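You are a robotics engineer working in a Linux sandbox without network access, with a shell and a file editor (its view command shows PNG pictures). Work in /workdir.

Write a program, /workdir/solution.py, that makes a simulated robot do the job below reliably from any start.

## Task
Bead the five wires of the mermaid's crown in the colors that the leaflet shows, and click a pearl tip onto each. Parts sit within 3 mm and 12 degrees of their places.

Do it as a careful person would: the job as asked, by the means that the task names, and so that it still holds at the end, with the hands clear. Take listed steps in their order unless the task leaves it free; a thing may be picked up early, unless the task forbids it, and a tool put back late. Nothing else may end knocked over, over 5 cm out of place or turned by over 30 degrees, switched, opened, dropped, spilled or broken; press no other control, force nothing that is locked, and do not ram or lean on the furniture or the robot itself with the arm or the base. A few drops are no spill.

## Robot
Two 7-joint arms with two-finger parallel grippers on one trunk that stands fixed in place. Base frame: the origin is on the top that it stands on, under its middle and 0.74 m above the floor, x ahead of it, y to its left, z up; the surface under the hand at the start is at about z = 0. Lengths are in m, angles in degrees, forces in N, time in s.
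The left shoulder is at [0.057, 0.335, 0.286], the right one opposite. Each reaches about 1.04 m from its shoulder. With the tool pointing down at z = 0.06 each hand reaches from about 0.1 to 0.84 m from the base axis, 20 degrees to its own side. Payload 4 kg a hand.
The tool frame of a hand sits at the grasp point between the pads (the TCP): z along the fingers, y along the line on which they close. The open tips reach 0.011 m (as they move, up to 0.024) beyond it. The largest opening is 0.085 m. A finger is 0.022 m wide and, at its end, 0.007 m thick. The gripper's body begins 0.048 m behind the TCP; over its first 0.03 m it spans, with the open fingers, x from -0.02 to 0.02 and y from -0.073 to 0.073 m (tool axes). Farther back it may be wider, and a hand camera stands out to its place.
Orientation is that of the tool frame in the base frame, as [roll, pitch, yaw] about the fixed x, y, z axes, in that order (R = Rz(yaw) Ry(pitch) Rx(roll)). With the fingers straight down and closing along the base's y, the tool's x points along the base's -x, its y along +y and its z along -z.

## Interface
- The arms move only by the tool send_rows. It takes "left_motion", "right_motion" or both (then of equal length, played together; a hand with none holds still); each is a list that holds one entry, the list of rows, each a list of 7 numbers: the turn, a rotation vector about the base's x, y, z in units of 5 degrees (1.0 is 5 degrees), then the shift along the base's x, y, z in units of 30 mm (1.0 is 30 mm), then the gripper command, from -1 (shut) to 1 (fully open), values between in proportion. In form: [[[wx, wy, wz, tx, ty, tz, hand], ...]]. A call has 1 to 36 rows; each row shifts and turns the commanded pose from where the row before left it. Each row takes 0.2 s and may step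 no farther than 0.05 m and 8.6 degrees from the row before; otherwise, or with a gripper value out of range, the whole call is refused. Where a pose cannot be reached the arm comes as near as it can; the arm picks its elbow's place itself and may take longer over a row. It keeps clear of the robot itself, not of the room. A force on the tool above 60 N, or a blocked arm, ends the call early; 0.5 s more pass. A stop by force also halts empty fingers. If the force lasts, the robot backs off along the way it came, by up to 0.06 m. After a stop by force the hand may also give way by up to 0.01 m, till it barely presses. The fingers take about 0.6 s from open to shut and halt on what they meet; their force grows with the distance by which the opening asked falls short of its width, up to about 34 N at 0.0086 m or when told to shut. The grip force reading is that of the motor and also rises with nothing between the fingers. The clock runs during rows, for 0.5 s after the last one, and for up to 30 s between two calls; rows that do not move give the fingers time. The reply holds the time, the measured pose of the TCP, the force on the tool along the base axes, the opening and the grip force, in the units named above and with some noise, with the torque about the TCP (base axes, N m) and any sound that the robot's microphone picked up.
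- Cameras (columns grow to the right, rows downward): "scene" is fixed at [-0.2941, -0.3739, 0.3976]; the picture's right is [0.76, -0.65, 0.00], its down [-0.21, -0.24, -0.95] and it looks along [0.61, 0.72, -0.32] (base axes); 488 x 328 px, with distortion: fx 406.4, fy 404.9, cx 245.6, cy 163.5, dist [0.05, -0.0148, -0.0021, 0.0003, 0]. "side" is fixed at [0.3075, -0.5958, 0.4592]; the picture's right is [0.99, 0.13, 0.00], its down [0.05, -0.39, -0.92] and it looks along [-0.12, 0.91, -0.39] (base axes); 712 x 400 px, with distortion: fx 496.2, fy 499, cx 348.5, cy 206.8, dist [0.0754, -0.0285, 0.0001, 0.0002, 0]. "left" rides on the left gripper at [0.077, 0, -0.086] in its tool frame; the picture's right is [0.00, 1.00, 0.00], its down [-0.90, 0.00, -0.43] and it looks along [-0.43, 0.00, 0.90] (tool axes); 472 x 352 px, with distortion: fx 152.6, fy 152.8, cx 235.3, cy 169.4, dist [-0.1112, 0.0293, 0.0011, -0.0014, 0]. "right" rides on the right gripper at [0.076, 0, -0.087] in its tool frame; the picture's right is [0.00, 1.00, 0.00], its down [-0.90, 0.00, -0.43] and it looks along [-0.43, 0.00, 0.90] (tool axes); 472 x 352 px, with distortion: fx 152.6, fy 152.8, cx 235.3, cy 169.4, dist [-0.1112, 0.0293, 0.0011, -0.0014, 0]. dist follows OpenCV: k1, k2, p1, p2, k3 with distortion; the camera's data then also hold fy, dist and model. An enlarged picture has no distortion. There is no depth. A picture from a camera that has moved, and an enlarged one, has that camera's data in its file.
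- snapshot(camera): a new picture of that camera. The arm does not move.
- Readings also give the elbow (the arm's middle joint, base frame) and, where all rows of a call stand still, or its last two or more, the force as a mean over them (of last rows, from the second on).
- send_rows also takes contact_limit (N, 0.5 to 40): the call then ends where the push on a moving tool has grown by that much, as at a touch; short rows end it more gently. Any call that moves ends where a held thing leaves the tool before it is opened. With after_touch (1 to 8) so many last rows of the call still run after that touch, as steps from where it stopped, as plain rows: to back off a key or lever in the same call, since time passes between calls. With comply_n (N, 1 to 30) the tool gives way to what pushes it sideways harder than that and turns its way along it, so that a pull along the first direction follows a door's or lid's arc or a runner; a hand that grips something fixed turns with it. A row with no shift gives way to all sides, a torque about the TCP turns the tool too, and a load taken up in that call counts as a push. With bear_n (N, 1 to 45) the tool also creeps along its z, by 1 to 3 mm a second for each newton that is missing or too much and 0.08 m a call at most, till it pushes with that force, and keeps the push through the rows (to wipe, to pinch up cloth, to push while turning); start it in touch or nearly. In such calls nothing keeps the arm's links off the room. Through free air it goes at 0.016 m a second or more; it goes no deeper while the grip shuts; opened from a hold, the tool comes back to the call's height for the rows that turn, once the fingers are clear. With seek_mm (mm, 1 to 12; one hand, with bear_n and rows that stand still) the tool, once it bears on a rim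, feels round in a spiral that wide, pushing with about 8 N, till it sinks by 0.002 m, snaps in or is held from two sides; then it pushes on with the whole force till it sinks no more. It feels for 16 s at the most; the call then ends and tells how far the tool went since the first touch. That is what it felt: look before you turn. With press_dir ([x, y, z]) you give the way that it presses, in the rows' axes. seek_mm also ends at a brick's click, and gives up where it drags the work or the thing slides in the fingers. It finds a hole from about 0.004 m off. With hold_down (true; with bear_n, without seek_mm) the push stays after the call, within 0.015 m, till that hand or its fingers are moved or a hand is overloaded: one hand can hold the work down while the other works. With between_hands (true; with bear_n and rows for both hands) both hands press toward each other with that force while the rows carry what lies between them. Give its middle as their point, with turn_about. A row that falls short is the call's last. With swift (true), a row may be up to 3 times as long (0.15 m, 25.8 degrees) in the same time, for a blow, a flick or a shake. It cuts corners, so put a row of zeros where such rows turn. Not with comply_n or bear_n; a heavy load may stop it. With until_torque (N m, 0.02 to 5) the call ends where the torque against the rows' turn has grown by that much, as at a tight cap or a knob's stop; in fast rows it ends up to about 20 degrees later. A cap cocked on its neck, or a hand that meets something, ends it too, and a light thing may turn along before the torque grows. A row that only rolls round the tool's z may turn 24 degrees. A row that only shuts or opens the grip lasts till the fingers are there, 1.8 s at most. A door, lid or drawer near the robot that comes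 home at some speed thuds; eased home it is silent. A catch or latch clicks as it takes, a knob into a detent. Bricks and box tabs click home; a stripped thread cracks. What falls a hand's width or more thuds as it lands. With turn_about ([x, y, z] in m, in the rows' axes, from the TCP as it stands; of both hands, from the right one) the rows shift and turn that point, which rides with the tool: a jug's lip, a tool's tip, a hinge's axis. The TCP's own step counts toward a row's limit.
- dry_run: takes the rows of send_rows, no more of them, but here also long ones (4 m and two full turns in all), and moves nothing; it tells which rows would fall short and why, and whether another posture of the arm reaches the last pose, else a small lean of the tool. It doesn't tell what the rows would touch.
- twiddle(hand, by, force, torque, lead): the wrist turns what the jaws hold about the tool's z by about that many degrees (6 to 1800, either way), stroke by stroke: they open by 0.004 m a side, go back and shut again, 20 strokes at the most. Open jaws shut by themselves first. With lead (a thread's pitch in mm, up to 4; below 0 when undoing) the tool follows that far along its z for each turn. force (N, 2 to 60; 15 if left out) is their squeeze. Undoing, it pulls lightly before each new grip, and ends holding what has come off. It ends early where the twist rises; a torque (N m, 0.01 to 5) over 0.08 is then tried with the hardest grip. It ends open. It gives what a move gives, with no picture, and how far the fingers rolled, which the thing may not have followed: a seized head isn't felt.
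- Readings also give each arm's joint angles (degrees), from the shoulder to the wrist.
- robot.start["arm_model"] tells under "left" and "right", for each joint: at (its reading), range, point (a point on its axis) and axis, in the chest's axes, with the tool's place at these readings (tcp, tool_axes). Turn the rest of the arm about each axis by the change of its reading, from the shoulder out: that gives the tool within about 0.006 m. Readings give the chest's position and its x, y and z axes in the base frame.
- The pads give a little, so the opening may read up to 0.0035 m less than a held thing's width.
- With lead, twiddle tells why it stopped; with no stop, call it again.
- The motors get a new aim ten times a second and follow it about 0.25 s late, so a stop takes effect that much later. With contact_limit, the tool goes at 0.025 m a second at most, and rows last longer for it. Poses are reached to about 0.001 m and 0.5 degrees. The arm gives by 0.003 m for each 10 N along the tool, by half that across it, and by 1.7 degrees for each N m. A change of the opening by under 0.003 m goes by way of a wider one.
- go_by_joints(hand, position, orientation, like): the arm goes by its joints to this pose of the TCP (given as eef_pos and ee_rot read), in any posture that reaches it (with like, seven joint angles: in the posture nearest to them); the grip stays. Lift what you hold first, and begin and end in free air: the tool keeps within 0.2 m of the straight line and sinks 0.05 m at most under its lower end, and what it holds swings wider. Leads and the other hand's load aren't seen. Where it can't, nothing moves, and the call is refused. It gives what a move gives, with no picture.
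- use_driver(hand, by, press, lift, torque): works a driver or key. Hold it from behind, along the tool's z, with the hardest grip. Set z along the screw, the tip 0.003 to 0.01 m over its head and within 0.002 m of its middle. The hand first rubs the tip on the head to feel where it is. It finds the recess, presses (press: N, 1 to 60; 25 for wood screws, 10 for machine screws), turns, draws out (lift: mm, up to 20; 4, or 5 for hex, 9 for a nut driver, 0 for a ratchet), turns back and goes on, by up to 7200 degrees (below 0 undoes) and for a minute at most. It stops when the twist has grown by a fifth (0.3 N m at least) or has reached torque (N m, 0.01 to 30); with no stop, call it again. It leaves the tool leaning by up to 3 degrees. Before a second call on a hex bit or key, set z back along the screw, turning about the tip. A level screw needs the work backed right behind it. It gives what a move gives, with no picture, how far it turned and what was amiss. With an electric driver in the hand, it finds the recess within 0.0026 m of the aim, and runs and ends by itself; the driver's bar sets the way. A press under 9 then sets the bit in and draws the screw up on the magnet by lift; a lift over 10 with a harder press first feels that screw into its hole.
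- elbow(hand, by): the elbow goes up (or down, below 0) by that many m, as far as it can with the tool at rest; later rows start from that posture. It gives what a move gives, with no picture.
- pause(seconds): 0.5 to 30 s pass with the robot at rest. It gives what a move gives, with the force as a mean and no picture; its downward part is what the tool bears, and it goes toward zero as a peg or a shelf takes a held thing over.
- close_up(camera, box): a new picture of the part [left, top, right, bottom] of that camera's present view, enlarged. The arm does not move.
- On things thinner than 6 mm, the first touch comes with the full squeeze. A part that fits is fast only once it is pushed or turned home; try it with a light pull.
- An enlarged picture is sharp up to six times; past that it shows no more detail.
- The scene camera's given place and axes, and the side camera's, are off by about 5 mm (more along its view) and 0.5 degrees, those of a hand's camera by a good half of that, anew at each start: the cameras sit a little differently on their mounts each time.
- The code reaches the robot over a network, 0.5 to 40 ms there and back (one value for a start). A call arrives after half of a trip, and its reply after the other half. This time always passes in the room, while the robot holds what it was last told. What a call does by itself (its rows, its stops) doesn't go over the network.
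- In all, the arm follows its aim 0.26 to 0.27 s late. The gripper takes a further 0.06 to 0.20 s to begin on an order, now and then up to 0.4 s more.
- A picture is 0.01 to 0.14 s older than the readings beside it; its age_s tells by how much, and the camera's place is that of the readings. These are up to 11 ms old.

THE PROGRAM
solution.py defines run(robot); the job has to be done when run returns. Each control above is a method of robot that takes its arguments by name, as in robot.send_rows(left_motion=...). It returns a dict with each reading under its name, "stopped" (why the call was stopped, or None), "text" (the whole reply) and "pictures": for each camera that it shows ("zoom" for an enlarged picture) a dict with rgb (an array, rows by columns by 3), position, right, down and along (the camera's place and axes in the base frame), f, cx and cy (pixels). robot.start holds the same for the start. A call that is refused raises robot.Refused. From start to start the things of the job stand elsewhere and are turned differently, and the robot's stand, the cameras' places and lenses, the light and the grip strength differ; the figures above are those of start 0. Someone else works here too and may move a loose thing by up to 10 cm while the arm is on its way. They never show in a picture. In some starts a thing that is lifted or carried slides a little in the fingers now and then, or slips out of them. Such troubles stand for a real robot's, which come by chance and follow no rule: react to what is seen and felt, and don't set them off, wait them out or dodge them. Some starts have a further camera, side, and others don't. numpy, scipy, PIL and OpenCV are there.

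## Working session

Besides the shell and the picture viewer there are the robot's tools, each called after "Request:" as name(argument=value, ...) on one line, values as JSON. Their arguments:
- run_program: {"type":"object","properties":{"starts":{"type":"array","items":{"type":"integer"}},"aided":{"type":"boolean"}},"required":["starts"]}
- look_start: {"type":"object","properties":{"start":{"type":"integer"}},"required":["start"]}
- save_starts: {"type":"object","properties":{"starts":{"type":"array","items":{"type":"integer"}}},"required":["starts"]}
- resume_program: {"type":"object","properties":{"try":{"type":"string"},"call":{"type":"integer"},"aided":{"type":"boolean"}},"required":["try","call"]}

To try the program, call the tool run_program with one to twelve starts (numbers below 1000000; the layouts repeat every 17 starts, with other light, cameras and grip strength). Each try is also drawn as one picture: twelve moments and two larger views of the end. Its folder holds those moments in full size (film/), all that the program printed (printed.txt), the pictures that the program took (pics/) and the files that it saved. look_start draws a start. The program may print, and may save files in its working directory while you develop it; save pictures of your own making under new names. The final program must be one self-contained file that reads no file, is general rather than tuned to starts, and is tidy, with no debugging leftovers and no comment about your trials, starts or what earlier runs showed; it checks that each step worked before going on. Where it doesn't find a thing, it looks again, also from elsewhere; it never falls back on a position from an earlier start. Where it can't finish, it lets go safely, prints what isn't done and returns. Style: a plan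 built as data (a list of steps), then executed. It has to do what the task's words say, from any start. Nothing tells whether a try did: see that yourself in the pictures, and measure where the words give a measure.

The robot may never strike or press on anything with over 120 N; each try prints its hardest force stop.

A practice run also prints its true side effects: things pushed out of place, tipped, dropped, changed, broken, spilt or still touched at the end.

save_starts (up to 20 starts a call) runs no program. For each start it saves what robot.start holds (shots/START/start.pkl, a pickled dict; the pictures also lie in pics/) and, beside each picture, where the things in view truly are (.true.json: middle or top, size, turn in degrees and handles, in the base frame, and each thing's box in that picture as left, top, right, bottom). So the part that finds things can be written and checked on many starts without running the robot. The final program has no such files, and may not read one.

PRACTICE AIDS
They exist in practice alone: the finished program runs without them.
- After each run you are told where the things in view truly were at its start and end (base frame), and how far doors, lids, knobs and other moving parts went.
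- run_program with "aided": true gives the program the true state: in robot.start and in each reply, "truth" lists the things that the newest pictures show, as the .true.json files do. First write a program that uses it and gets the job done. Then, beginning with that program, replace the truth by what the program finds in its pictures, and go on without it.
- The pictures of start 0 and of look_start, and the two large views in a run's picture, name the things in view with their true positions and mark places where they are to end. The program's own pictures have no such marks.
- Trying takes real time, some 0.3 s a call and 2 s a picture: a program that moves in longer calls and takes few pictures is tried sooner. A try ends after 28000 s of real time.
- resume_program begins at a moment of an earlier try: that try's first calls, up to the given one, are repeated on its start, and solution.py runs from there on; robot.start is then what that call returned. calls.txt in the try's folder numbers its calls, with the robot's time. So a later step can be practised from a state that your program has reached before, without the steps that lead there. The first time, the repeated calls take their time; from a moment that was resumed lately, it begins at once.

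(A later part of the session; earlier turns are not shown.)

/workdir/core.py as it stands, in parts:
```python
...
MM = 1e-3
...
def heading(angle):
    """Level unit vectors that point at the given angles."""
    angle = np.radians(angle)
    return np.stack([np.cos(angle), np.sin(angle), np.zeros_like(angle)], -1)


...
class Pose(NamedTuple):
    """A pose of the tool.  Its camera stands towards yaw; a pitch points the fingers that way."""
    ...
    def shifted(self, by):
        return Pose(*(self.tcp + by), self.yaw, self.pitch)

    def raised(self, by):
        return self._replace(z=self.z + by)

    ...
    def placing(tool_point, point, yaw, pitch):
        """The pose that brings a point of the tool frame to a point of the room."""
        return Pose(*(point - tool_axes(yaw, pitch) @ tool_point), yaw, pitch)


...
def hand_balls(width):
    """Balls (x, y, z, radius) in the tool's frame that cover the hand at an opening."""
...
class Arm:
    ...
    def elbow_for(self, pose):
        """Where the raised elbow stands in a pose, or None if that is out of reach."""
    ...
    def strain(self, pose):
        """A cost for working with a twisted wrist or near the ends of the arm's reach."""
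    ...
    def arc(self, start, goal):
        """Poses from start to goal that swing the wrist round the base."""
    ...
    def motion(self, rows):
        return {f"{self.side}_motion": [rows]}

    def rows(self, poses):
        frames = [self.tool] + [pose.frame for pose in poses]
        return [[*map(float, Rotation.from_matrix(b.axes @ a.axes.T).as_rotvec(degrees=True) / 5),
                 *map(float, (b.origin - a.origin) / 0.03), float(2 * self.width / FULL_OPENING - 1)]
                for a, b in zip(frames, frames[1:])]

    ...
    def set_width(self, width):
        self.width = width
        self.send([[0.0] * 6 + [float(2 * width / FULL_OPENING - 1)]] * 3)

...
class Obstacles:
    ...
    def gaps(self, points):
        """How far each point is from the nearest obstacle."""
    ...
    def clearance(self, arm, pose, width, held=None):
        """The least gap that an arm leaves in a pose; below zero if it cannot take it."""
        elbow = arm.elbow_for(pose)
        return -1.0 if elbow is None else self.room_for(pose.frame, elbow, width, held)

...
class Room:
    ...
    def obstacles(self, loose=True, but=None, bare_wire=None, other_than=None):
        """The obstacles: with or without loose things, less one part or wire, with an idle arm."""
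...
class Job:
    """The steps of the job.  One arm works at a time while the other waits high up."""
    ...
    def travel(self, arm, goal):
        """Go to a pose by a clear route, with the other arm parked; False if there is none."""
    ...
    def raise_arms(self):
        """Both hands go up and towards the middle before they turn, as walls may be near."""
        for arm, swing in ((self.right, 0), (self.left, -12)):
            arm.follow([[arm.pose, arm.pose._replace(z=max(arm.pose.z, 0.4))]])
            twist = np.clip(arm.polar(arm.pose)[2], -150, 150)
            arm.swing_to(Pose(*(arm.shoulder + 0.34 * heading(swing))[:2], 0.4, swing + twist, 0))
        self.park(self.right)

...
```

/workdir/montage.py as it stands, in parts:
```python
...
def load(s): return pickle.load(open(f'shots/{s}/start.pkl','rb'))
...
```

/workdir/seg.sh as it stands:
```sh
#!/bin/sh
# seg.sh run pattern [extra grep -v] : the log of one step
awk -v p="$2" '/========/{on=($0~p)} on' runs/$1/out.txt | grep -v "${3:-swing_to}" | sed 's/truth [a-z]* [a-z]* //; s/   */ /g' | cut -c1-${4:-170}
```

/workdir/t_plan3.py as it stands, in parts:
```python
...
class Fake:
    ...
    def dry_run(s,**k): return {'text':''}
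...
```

```bash
cd /workdir && ./seg.sh 014_start24 'pink' 'swing_to\|track_crown\|on wire\|survey' 190 | grep -v "travel [lr]" | head -40; grep -c DRY runs/01[34]*/out.txt | tr '\n' ' ' | sed 's/runs.01._start//g; s/.out.txt//g'; grep -h DRY runs/01[34]*/out.txt | cut -c1-230 | sed 's/[0-9.]\+/N/g' | sort | uniq -c | sort -rn | head -5
```

```text
[369 576s] mount ======== pink bead wire 2
[378 592s] measure_part 2 views pink bead at [ 136.4 -348.3 5.9] ax [0. 0. 1.] s0.67 tilt 0 moved [-0.7 -0.3 -2.1] err [-0.6 -0.3 -0.1]
[379] DRY left hand would fall short: row 6 (row 6: the arm would meet the robot's body; short by 0.003 m and 1.0 degrees; no clear posture reaches the last pose from here)
[381 596s] take_first the pink bead: cost 3.28 (0.137 -0.348 0.028 y0 p-24) w24 wire=False
[384 602s] feel_towards lim 4 touch False off [ 2. 0. 27.7] F[0.0, 0.4, 0.1] 
[385 603s] set_width 0.0 -> 0.0
[386 604s] set_width 24.0 -> 24.0
[386 604s] !! fetch Mishap('the fingers did not close on the pink bead')
[386 604s] recover 
[387 606s] travel NO ROUTE (0.412 0.255 0.660 y-12 p45) from l (0.139 -0.348 0.082 y1 p-24) elbow 6 q[73, 71, 0, 29, -23, 87, -70]
[387 606s] travel NO ROUTE (0.386 0.178 0.660 y-25 p45) from l (0.139 -0.348 0.082 y1 p-24) elbow 6 q[73, 71, 0, 29, -23, 87, -70]
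[387 606s] !! travel Mishap('the left arm finds no way back')
[387 606s] mount ======== pink bead wire 2
[393 615s] measure_part 2 views pink bead at [ 136.3 -348.7 5.8] ax [0. 0. 1.] s0.63 tilt 0 moved [-0.1 -0.3 -0.1] err [-0.7 -0.7 -0.2]
[394] DRY left hand would fall short: row 21 (row 21: the arm would meet the robot's body; short by 0.021 m and 5.0 degrees; no clear posture reaches the last pose from here)
[395] DRY left hand would fall short: row 21 (row 21: the arm would meet the robot's body; short by 0.021 m and 5.0 degrees; no clear posture reaches the last pose from here)
[395 615s] travel NO ROUTE (0.139 -0.347 0.058 y30 p-24) from l (0.135 -0.276 0.054 y-90 p45) elbow 21 q[83, 46, 6, 117, 22, -30, -15]
[396] DRY left hand would fall short: row 24 (row 24: the arm would meet the robot's body; short by 0.003 m and 1.0 degrees; no clear posture reaches the last pose from here)
[397] DRY left hand would fall short: row 24 (row 24: the arm would meet the robot's body; short by 0.003 m and 1.0 degrees; no clear posture reaches the last pose from here)
[397 615s] travel NO ROUTE (0.137 -0.349 0.058 y0 p-24) from l (0.135 -0.276 0.054 y-90 p45) elbow 21 q[83, 46, 6, 117, 22, -30, -15]
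[398] DRY left hand would fall short: row 24, 25 (row 24: the arm would meet the robot's body; short by 0.005 m and 1.0 degrees; no clear posture reaches the last pose from here)
[399] DRY left hand would fall short: row 24, 25 (row 24: the arm would meet the robot's body; short by 0.005 m and 1.0 degrees; no clear posture reaches the last pose from here)
[403] DRY left hand would fall short: row 9 (row 9: the arm would meet the robot's body; short by 0.014 m and 0.0 degrees; no clear posture reaches the last pose from here)
[403 628s] travel NO ROUTE (0.142 -0.345 0.057 y30 p-40) from l (0.174 -0.419 0.150 y30 p-40) elbow 9 q[65, 70, -1, 26, -39, 80, -90]
[405] DRY left hand would fall short: row 9 (row 9: the arm would meet the robot's body; short by 0.014 m and 0.0 degrees; no clear posture reaches the last pose from here)
[405 638s] travel NO ROUTE (0.142 -0.345 0.057 y210 p40) from l (0.175 -0.419 0.151 y210 p40) elbow 11 q[65, 70, -5, 25, -35, 80, 88]
[407] DRY left hand would fall short: row 9 (row 9: the arm would meet the robot's body; short by 0.017 m and 0.0 degrees; no clear posture reaches the last pose from here)
[407 648s] travel NO ROUTE (0.141 -0.344 0.057 y45 p-40) from l (0.172 -0.418 0.150 y45 p-40) elbow 7 q[67, 59, 0, 50, -43, 60, -92]
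[407 648s] travel NO ROUTE (0.141 -0.344 0.057 y225 p40) from l (0.172 -0.418 0.150 y45 p-40) elbow 7 q[67, 59, 0, 50, -43, 60, -92]
[412] DRY right hand would fall short: row 25 (row 25: the arm would meet the robot's body; short by 0.02 m and 3.0 degrees; no clear posture reaches the last pose from here)
[413] DRY right hand would fall short: row 25, 27 (row 25: the arm would meet the robot's body; short by 0.02 m and 3.0 degrees; no clear posture reaches the last pose from here)
[415] DRY right hand would fall short: row 9 (row 9: the arm would meet the robot's body; short by 0.01 m and 0.0 degrees; no clear posture reaches the last pose from here)
[415 660s] travel NO ROUTE (0.142 -0.345 0.057 y30 p-40) from r (0.218 -0.320 0.150 y30 p-40) elbow 3 q[18, 27, 0, 123, 7, 69, 6]
[418] DRY left hand would fall short: row 29 (row 29: the arm would meet the robot's body; short by 0.003 m and 1.0 degrees; no clear posture reaches the last pose from here; it does with th
[419 672s] take_first the pink bead: cost 2.68 (0.148 -0.342 0.025 y210 p50) w24 wire=False
[422 678s] feel_towards lim 4 touch False off [ 0.8 0.8 26.1] F[-0.6, 0.3, -0.3] 
[423 679s] set_width 0.0 -> 0.1
[424 680s] set_width 24.0 -> 23.8
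[424 680s] !! fetch Mishap('the fingers did not close on the pink bead')
[424 680s] recover 
0:0 16:0 4:0 7:44 9:0 18:0 19:0 20:0 22:0 23:0 24:32 25:0 27:0 28:0 29:0 30:0 31:0      41 [N] DRY left hand would fall short: row N (row N: the arm would meet the robot's body; short by N m and N degrees; no clear posture reaches the last pose from here)
     13 [N] DRY left hand would fall short: row N, N (row N: the arm would meet the robot's body; short by N m and N degrees; no clear posture reaches the last pose from here)
      5 [N] DRY right hand would fall short: row N (row N: the arm would meet the robot's body; short by N m and N degrees; no clear posture reaches the last pose from here)
      4 [N] DRY right hand would fall short: row N, N (row N: the arm would meet the robot's body; short by N m and N degrees; no clear posture reaches the last pose from here)
      3 [N] DRY right hand would fall short: row N (row N: the arm would meet the robot's body; short by N m and N degrees; no clear posture reaches the last pose from here; it does with the tool turned by [N, N, -N] degr
```

```bash
cd /workdir && grep -h "the pink bead:" runs/013_start7/out.txt runs/014_start24/out.txt | cut -c1-110; grep -h -A7 "the pink bead:" runs/013_start7/out.txt runs/014_start24/out.txt | grep "lim 4" | cut -c1-90
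cp core.py solution.py && cat >> solution.py <<'E'

def run(robot):
    import pickle
    job=Job(robot); job.raise_arms(); out=[]
    for a in (job.left,job.right):
        assert job.travel(a,Pose(0.3,-0.2,0.25,-30 if a is job.left else 0,0))
        for width in (0.024,0.018):
            a.set_width(width)
            for yaw,pitch in product(range(0,360,15),(-40,-24,-8,8,24,40,56)):
                P=Pose.placing(np.array([-np.clip(0.35*pitch,-8.5,8.5)*MM,0,18*MM]),np.array([.137,-.348,.006]),yaw,pitch)
                if a.strain(P)==np.inf or a.elbow_for(P) is None or (width<.02 and yaw%30): continue
                if job.room.obstacles().clearance(a,P,width)<-.002: continue
                top=P.raised(.09); poses=[top.shifted([.08,0,.03]),top]+[P.raised(h*MM) for h in range(80,-1,-4)]
                out.append((a.side,width,tuple(P),robot.dry_run(**a.motion(a.rows(poses)))['text']))
        a.set_width(.085)
    pickle.dump(out,open('dry.pkl','wb'))
E
```

```text
[513 792s]    take_first the pink bead: cost 3.27 (0.137 -0.348 0.028 y0 p-24) w24 wire=False
[521 803s]    take_first put down the pink bead: cost 1.11 (0.279 -0.059 0.108 y330 p-25) w21 wire=True
[381 596s]    take_first the pink bead: cost 3.28 (0.137 -0.348 0.028 y0 p-24) w24 wire=False
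[419 672s]    take_first the pink bead: cost 2.68 (0.148 -0.342 0.025 y210 p50) w24 wire=False
[478 760s]    take_first the pink bead: cost 3.66 (0.148 -0.342 0.025 y210 p50) w24 wire=False
[521 847s]    take_first the pink bead: cost 3.00 (0.129 -0.294 0.027 y30 p-24) w24 wire=False
[527 859s]    take_first put down the pink bead: cost 0.98 (0.277 -0.060 0.103 y330 p-22) w21 wire=True
[516 797s]    feel_towards lim 4 touch False off [0.5 0.4 3.7] F[-0.1, -0.3, 0.2] 
[384 602s]    feel_towards lim 4 touch False off [ 2.   0.  27.7] F[0.0, 0.4, 0.1] 
[422 678s]    feel_towards lim 4 touch False off [ 0.8  0.8 26.1] F[-0.6, 0.3, -0.3] 
[481 766s]    feel_towards lim 4 touch False off [ 0.  -0.7  8.7] F[0.0, -1.2, 0.7] 
[522 850s]    feel_towards lim 4 touch False off [ 0.1 -0.6  0.3] F[0.5, 0.0, -0.1] 
```

Request:
run_program(starts=[7])

```text
start 7: the program ran to its end; ended at 41 s after 50 calls; force stops 0; side effects: none; picture: runs/016_start7/film.png
truly, at the start (base frame, m): purple bead middle [0.253, -0.358, 0.007], turned 146.0 degrees; teal bead middle [0.215, 0.053, 0.008], turned 149.0 degrees; yellow bead middle [0.188, 0.005, 0.005], turned 48.0 degrees; purple bead middle [0.148, -0.015, 0.007], turned 84.0 degrees; yellow bead middle [0.524, 0.214, 0.005], turned 128.0 degrees; teal bead middle [0.305, 0.035, 0.008], turned 162.0 degrees; yellow bead middle [0.178, -0.048, 0.005], turned -20.0 degrees; pink bead middle [0.137, -0.348, 0.006], turned 155.0 degrees; teal bead middle [0.13, -0.06, 0.008], turned -4.0 degrees; yellow bead middle [0.319, -0.299, 0.01], turned -164.0 degrees; purple bead middle [0.129, 0.16, 0.007], turned 179.0 degrees; purple bead middle [0.122, -0.14, 0.007], turned 95.0 degrees; pearl tip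 middle [0.102, 0.044, 0.009], turned 126.0 degrees; pearl tip middle [0.242, 0.017, 0.009], turned -30.0 degrees; pearl tip middle [0.362, 0.034, 0.007], turned 173.0 degrees; pearl tip middle [0.443, -0.326, 0.009], turned 143.0 degrees
truly, at the end (base frame, m): purple bead middle [0.253, -0.358, 0.007], turned 146.0 degrees; teal bead middle [0.215, 0.053, 0.008], turned 149.0 degrees; yellow bead middle [0.188, 0.005, 0.005], turned 48.0 degrees; purple bead middle [0.148, -0.015, 0.007], turned 84.0 degrees; yellow bead middle [0.524, 0.214, 0.005], turned 128.0 degrees; teal bead middle [0.305, 0.035, 0.008], turned 162.0 degrees; yellow bead middle [0.178, -0.048, 0.005], turned -20.0 degrees; pink bead middle [0.137, -0.348, 0.006], turned 155.0 degrees; teal bead middle [0.13, -0.06, 0.008], turned -4.0 degrees; yellow bead middle [0.319, -0.299, 0.01], turned -164.0 degrees; purple bead middle [0.129, 0.16, 0.007], turned 179.0 degrees; purple bead middle [0.122, -0.14, 0.007], turned 95.0 degrees; pearl tip middle [0.102, 0.044, 0.009], turned 126.0 degrees; pearl tip middle [0.242, 0.017, 0.009], turned -30.0 degrees; pearl tip middle [0.362, 0.034, 0.007], turned 173.0 degrees; pearl tip middle [0.443, -0.326, 0.009], turned 143.0 degrees
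```

```bash
cd /workdir && cat > t_dry.py <<'E'
from dl import *
D=pickle.load(open('runs/016_start7/dry.pkl','rb')); print(len(D)); T={}
for s,w,P,t in D:
    m=re.search(r'row (\d+): the arm would meet',t); o=re.search(r'row (\d+): (.{25})',t)
    T.setdefault((s,w),{}).setdefault(P[4],{})[P[3]]=str(80-4*(int(m[1])-3)) if m else '?' if o else 'ok'
for k,v in T.items():
    print(k); ys=sorted({y for r in v.values() for y in r}); print('   ',*('%3d'%y for y in ys))
    for p,r in sorted(v.items()): print('%3d'%p,*('%3s'%r.get(y,'') for y in ys))
print(D[3][3][:400])
E
python t_dry.py
```

```text
30
('left', 0.024)
      0  15  30  45 195 210 225 240
-40      84  84  84                
-24   ?  84  84                    
 40                  84  84  84    
 56                  84  84  84  84
('left', 0.018)
      0  30 210 240
-40      84        
-24   ?  84        
 40          84    
 56          80  80
('right', 0.024)
      0  15  30 300 315 330 345
-40  80  84  84  84  84  80  ok
('right', 0.018)
      0  30 300 330
-40  80  84  84  80
left hand would fall short: row 2, 3, 4, 5, 6, 7, 8, 9, 10, 11, 12, 13, 14, 15, 16, 17, 18, 19, 20, 21, 22, 23 (row 2: the arm would meet the robot's body; short by 0.007 m and 0.0 degrees; another posture of the arm reaches the last pose)
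```

```bash
cd /workdir && cp core.py solution.py && cat >> solution.py <<'E'

def run(robot):
    import pickle
    job=Job(robot); job.raise_arms(); out=[]
    for a in (job.left,job.right):
        assert job.travel(a,Pose(0.3,-0.15,0.2,-30 if a is job.left else 0,0))
        a.set_width(0.022)
        for base,way in ((job.right.shoulder,0),(job.right.shoulder,40),(job.right.shoulder,80),(np.zeros(3),0),(np.zeros(3),40)):
          for z in (.028,.058):
            for dy,pitch in product((0,20,45,90,180,200,-20,-90),(-40,-30,-20,0,25,50)):
                if (abs(dy)<90 and pitch>0) or (abs(dy)>90 and pitch<0) or (z>.03 and (way or dy not in(0,20))): continue
                poses=[Pose(*(base+r*heading(way))[:2],z,way+dy,pitch) for r in np.arange(.2,.06,-.002)]
                O=job.room.obstacles(); gaps=[O.clearance(a,P,.022) for P in poses]
                poses=[P for P,g in zip(poses,gaps) if -.008<g<.04 and a.strain(P)<np.inf]
                balls=lambda P:(lambda b:O.gaps(b[:,:3])-b[:,3])(a.balls(P.frame,a.elbow_for(P),.022))
                poses=[P for P in poses if balls(P).min()<.04][-30:]
                if len(poses)<8 or balls(poses[-1]).min()>.012: continue
                lead=a.arc(a.pose,poses[0].shifted(.02*heading(way))); lead=[lead[int(i)] for i in np.linspace(0,len(lead)-1,6)[1:]]
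                out.append((a.side,round(base[1],2),way,z,dy,pitch,[(P.tcp,balls(P).min(),balls(P).argmin()) for P in poses],robot.dry_run(**a.motion(a.rows(lead+poses)))['text']))
        a.set_width(.085)
    pickle.dump(out,open('dry.pkl','wb'))
E
```

```text
(no output)
```

Request:
run_program(starts=[7])

```text
start 7: the program ran to its end; ended at 49 s after 193 calls; force stops 0; side effects: none; picture: runs/017_start7/film.png
truly, at the start (base frame, m): purple bead middle [0.253, -0.358, 0.007], turned 146.0 degrees; teal bead middle [0.215, 0.053, 0.008], turned 149.0 degrees; yellow bead middle [0.188, 0.005, 0.005], turned 48.0 degrees; purple bead middle [0.148, -0.015, 0.007], turned 84.0 degrees; yellow bead middle [0.524, 0.214, 0.005], turned 128.0 degrees; teal bead middle [0.305, 0.035, 0.008], turned 162.0 degrees; yellow bead middle [0.178, -0.048, 0.005], turned -20.0 degrees; pink bead middle [0.137, -0.348, 0.006], turned 155.0 degrees; teal bead middle [0.13, -0.06, 0.008], turned -4.0 degrees; yellow bead middle [0.319, -0.299, 0.01], turned -164.0 degrees; purple bead middle [0.129, 0.16, 0.007], turned 179.0 degrees; purple bead middle [0.122, -0.14, 0.007], turned 95.0 degrees; pearl tip middle [0.102, 0.044, 0.009], turned 126.0 degrees; pearl tip middle [0.242, 0.017, 0.009], turned -30.0 degrees; pearl tip middle [0.362, 0.034, 0.007], turned 173.0 degrees; pearl tip middle [0.443, -0.326, 0.009], turned 143.0 degrees
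truly, at the end (base frame, m): purple bead middle [0.253, -0.358, 0.007], turned 146.0 degrees; teal bead middle [0.215, 0.053, 0.008], turned 149.0 degrees; yellow bead middle [0.188, 0.005, 0.005], turned 48.0 degrees; purple bead middle [0.148, -0.015, 0.007], turned 84.0 degrees; yellow bead middle [0.524, 0.214, 0.005], turned 128.0 degrees; teal bead middle [0.305, 0.035, 0.008], turned 162.0 degrees; yellow bead middle [0.178, -0.048, 0.005], turned -20.0 degrees; pink bead middle [0.137, -0.348, 0.006], turned 155.0 degrees; teal bead middle [0.13, -0.06, 0.008], turned -4.0 degrees; yellow bead middle [0.319, -0.299, 0.01], turned -164.0 degrees; purple bead middle [0.129, 0.16, 0.007], turned 179.0 degrees; purple bead middle [0.122, -0.14, 0.007], turned 95.0 degrees; pearl tip middle [0.102, 0.044, 0.009], turned 126.0 degrees; pearl tip middle [0.242, 0.017, 0.009], turned -30.0 degrees; pearl tip middle [0.362, 0.034, 0.007], turned 173.0 degrees; pearl tip middle [0.443, -0.326, 0.009], turned 143.0 degrees
```

```bash
cd /workdir && cat > t_dry.py <<'E'
from dl import *
D=pickle.load(open('runs/017_start7/dry.pkl','rb')); print(len(D)); B=hand_balls(.022); T={}
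for s,b,way,z,dy,p,G,t in D:
    m=re.search(r'fall short: row ([\d, ]+)',t); why='body' in t
    rows=[int(x) for x in m[1].replace(',',' ').split()] if m else []
    k=len(G)+5
    while k in rows: k-=1
    k-=5
    if k<=0: res='ALL'; i=G[0][2]
    elif k>=len(G): res='<%d'%(G[-1][1]*1e3); i=G[-1][2]
    else: res='%d%s'%(round(G[k][1]*1e3),'' if why else '?'); i=G[k][2]
    T.setdefault((s[0],float(b),way,z),[]).append(f"{dy}/{p}:{res}@{int(B[i,0]*1e3) if i<len(B) else ''},{int(B[i,2]*1e3) if i<len(B) else 'F'}")
for k,v in T.items(): print(*k,'|',*v)
E
python t_dry.py
```

```text
175
l -0.33 0 0.028 | 0/-40:-6@-8,20 0/-30:-5@-8,20 0/-20:-1@-41,-96 0/0:<-7@0,-310 20/-40:<-7@-8,20 20/-30:-7@-8,20 20/-20:2@-41,-96 20/0:<-7@0,-310 45/-40:-4@-8,20 45/-30:-3@-8,20 45/-20:1@0,-56 45/0:<-7@0,-310 180/0:<-6@80,-100 180/25:<-7@80,-100 200/0:-3@80,-100 200/25:<-6@80,-100 200/50:<-6@8,20 -20/-20:4@-41,-96 -20/0:<-7@0,-310 -90/0:-6@0,-310 -90/25:0@0,-56 -90/50:-5@0,-56
l -0.33 0 0.058 | 0/-40:6@-8,20 0/-30:6@-8,20 0/-20:-1@-41,-96 0/0:<-7@0,-310 20/-40:7@-8,20 20/-30:5@-8,20 20/-20:2@-41,-96 20/0:<-7@0,-310
l -0.33 40 0.028 | 0/-40:<-7@-8,20 0/-30:-7@-8,20 0/-20:-5@-41,-96 0/0:<-7@0,-310 20/-40:<-7@-8,20 20/-30:<-6@-8,20 180/0:<-6@80,-100 180/25:<-7@80,-100 180/50:<-7@8,20 200/0:-5@80,-100 200/25:<-6@80,-100 200/50:<-6@8,20 -20/-40:<-7@-8,20 -20/-30:<-6@-8,20 -20/-20:0@-41,-96 -20/0:<-7@0,-310 -90/-20:<-7@0,-56 -90/0:<-7@0,-310 -90/25:<-7@,F
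l -0.33 80 0.028 | 90/0:<-7@0,-310 90/25:-4@0,-56 90/50:-7@0,-56 180/0:<-6@80,-100 180/25:<-7@80,-100 180/50:<-7@8,20 200/0:<-6@80,-100 200/25:<-7@,F -20/-40:<-5@-8,20 -90/-40:-6@0,-56 -90/-30:-4@0,-56 -90/-20:-5@0,-56 -90/0:<-7@0,-310
l 0.0 0 0.028 | 0/-40:<-6@-8,20 0/-30:<-6@-8,20 0/-20:<-7@-8,20 0/0:<-7@-41,-96 20/-40:<-7@-8,20 20/-30:<-7@-8,20 20/-20:<-6@-8,20 20/0:<-7@-41,-96 45/-40:<-7@-8,20 45/-30:<-7@-8,20 45/-20:<-6@-8,20 45/0:<-6@0,-56 180/0:<-6@80,-100 180/25:<-7@8,20 180/50:<-6@8,20 200/0:<-7@80,-100 200/25:<-6@8,20 200/50:<-7@8,20 -20/-40:<-7@-8,20 -20/-30:<-7@-8,20 -20/-20:<-6@-8,20 -20/0:<-7@-41,-96 -90/-40:<-7@0,-56 -90/-30:<-6@0,-56 -90/-20:<-7@0,-56 -90/0:<-6@0,-56
l 0.0 0 0.058 | 0/-40:<-6@-8,20 0/-30:<-6@-8,20 0/-20:<-7@-8,20 0/0:<-6@0,-68 20/-40:<-7@-8,20 20/-30:<-7@-8,20 20/-20:<-6@-8,20 20/0:<-7@0,-68
l 0.0 40 0.028 | 0/0:<-7@-41,-96 -20/-40:<-7@-5,6 -20/-30:<-7@0,-32 -20/-20:<-6@0,-32 -20/0:<-6@0,-56 -90/-40:<-7@0,-56 -90/-30:<-7@0,-56 -90/-20:<-6@0,-56
r -0.33 0 0.028 | 0/-40:-8@-8,20 20/-40:<-7@-8,20 45/-40:<-2@-8,20 -20/-40:-7@-8,20
r -0.33 0 0.058 | 0/-40:6@-8,20 20/-40:5@-8,20
r -0.33 40 0.028 | 0/-40:<-7@-8,20 20/-40:<-7@-8,20 45/-40:<-2@-8,20 90/-40:<-6@,F -20/-40:<-7@-8,20
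r -0.33 80 0.028 | 0/-40:<-7@-8,20 20/-30:<0@,F 20/-20:<11@80,-100 -20/-40:<-7@-8,20
r 0.0 0 0.028 | 0/-40:<-6@-8,20 0/-30:<-6@-8,20 0/-20:<-7@-8,20 0/0:<-7@-41,-96 20/-40:<-7@-8,20 20/-30:<-7@-8,20 20/-20:<-6@-8,20 20/0:<-7@-41,-96 45/-40:<-7@-8,20 45/-30:<-7@-8,20 45/-20:<-6@-8,20 45/0:<-6@0,-56 90/-40:<-7@0,-56 90/-30:<-6@0,-56 90/-20:<-7@0,-56 90/0:<-6@0,-56 180/0:<-6@80,-100 180/25:<-7@8,20 180/50:<-6@8,20 200/0:<-7@80,-100 200/25:<-6@8,20 -20/-40:<-7@-8,20 -20/-30:<-7@-8,20 -20/-20:<-6@-8,20 -20/0:<-7@-41,-96
r 0.0 0 0.058 | 0/-40:<-6@-8,20 0/-30:<-6@-8,20 0/-20:<-7@-8,20 0/0:<-6@0,-68 20/-40:<-7@-8,20 20/-30:<-7@-8,20 20/-20:<-6@-8,20 20/0:<-7@0,-68
r 0.0 40 0.028 | 0/-40:<-6@-8,20 0/-30:<-6@-8,20 0/-20:<-7@-8,20 0/0:<-7@-41,-96 20/-40:<-7@-8,20 20/-30:<-7@-8,20 20/-20:<-6@-8,20 20/0:<-6@-41,-96 45/-30:<-6@-8,20 45/-20:<-7@0,-32 45/0:<-6@-41,-96 90/-20:<-7@,F 90/0:<-7@0,-56 90/25:<-7@0,-56 90/50:<-6@0,-56 -20/-40:<-7@-5,6 -20/-30:<-7@0,-32 -20/-20:<-6@0,-32 -20/0:<-6@0,-56 -90/-40:<-7@0,-56 -90/-30:<-7@0,-56 -90/-20:<-6@0,-56 -90/0:<-3@0,-56
```

```bash
cd /workdir && grep -h track_crown runs/01[34]*/out.txt | awk '{print $4}' | sort | uniq -c; grep -h UNCLEAR runs/01[34]*/out.txt | cut -c1-130 | head -8; grep -h "track_crown ok" runs/01[34]*/out.txt | sed 's/.*moved \[//; s/\]//' | awk '{d=sqrt($1*$1+$2*$2); a=($3<0?-$3:$3); if(d>1.6||a>4) print d,a}' | sort -n | tail -8 | tr '\n' ';'; grep -h "sits_on" runs/01[34]*/out.txt | awk '{print $4}' | sort | uniq -c; grep -h "heard" runs/01[34]*/out.txt | sed 's/^[^h]*//' | cut -c1-80| sort | uniq -c
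```

```text
      5 UNCLEAR
    362 ok
[675 1039s]    track_crown UNCLEAR [326.  -68.5] az 170.6 shown 0.87 rel 0.36 moved [-1.8 -0.4] 3.0
[713 1207s]    track_crown UNCLEAR [325.1 -68.6] az 162.2 shown 0.34 rel 0.31 moved [ 0.2 -0.1] -2.8
[430 676s]    track_crown UNCLEAR [327.9 -67.6] az 178.7 shown 0.15 rel 0.35 moved [-1.2  0.3] 9.6
[436 687s]    track_crown UNCLEAR [327.5 -66.2] az 175.0 shown 0.29 rel 0.29 moved [-1.6  1.7] 5.9
[442 697s]    track_crown UNCLEAR [327.8 -66.1] az 175.5 shown 0.28 rel 0.31 moved [-1.3  1.9] 6.4
2.02485 0.9;2.14009 4.2;2.28035 0.2;2.47386 2.3;2.47386 4.6;2.69258 3.0;2.69258 9.9;2.82843 2.3;      7 False
    286 True
     82 heard: snap
```

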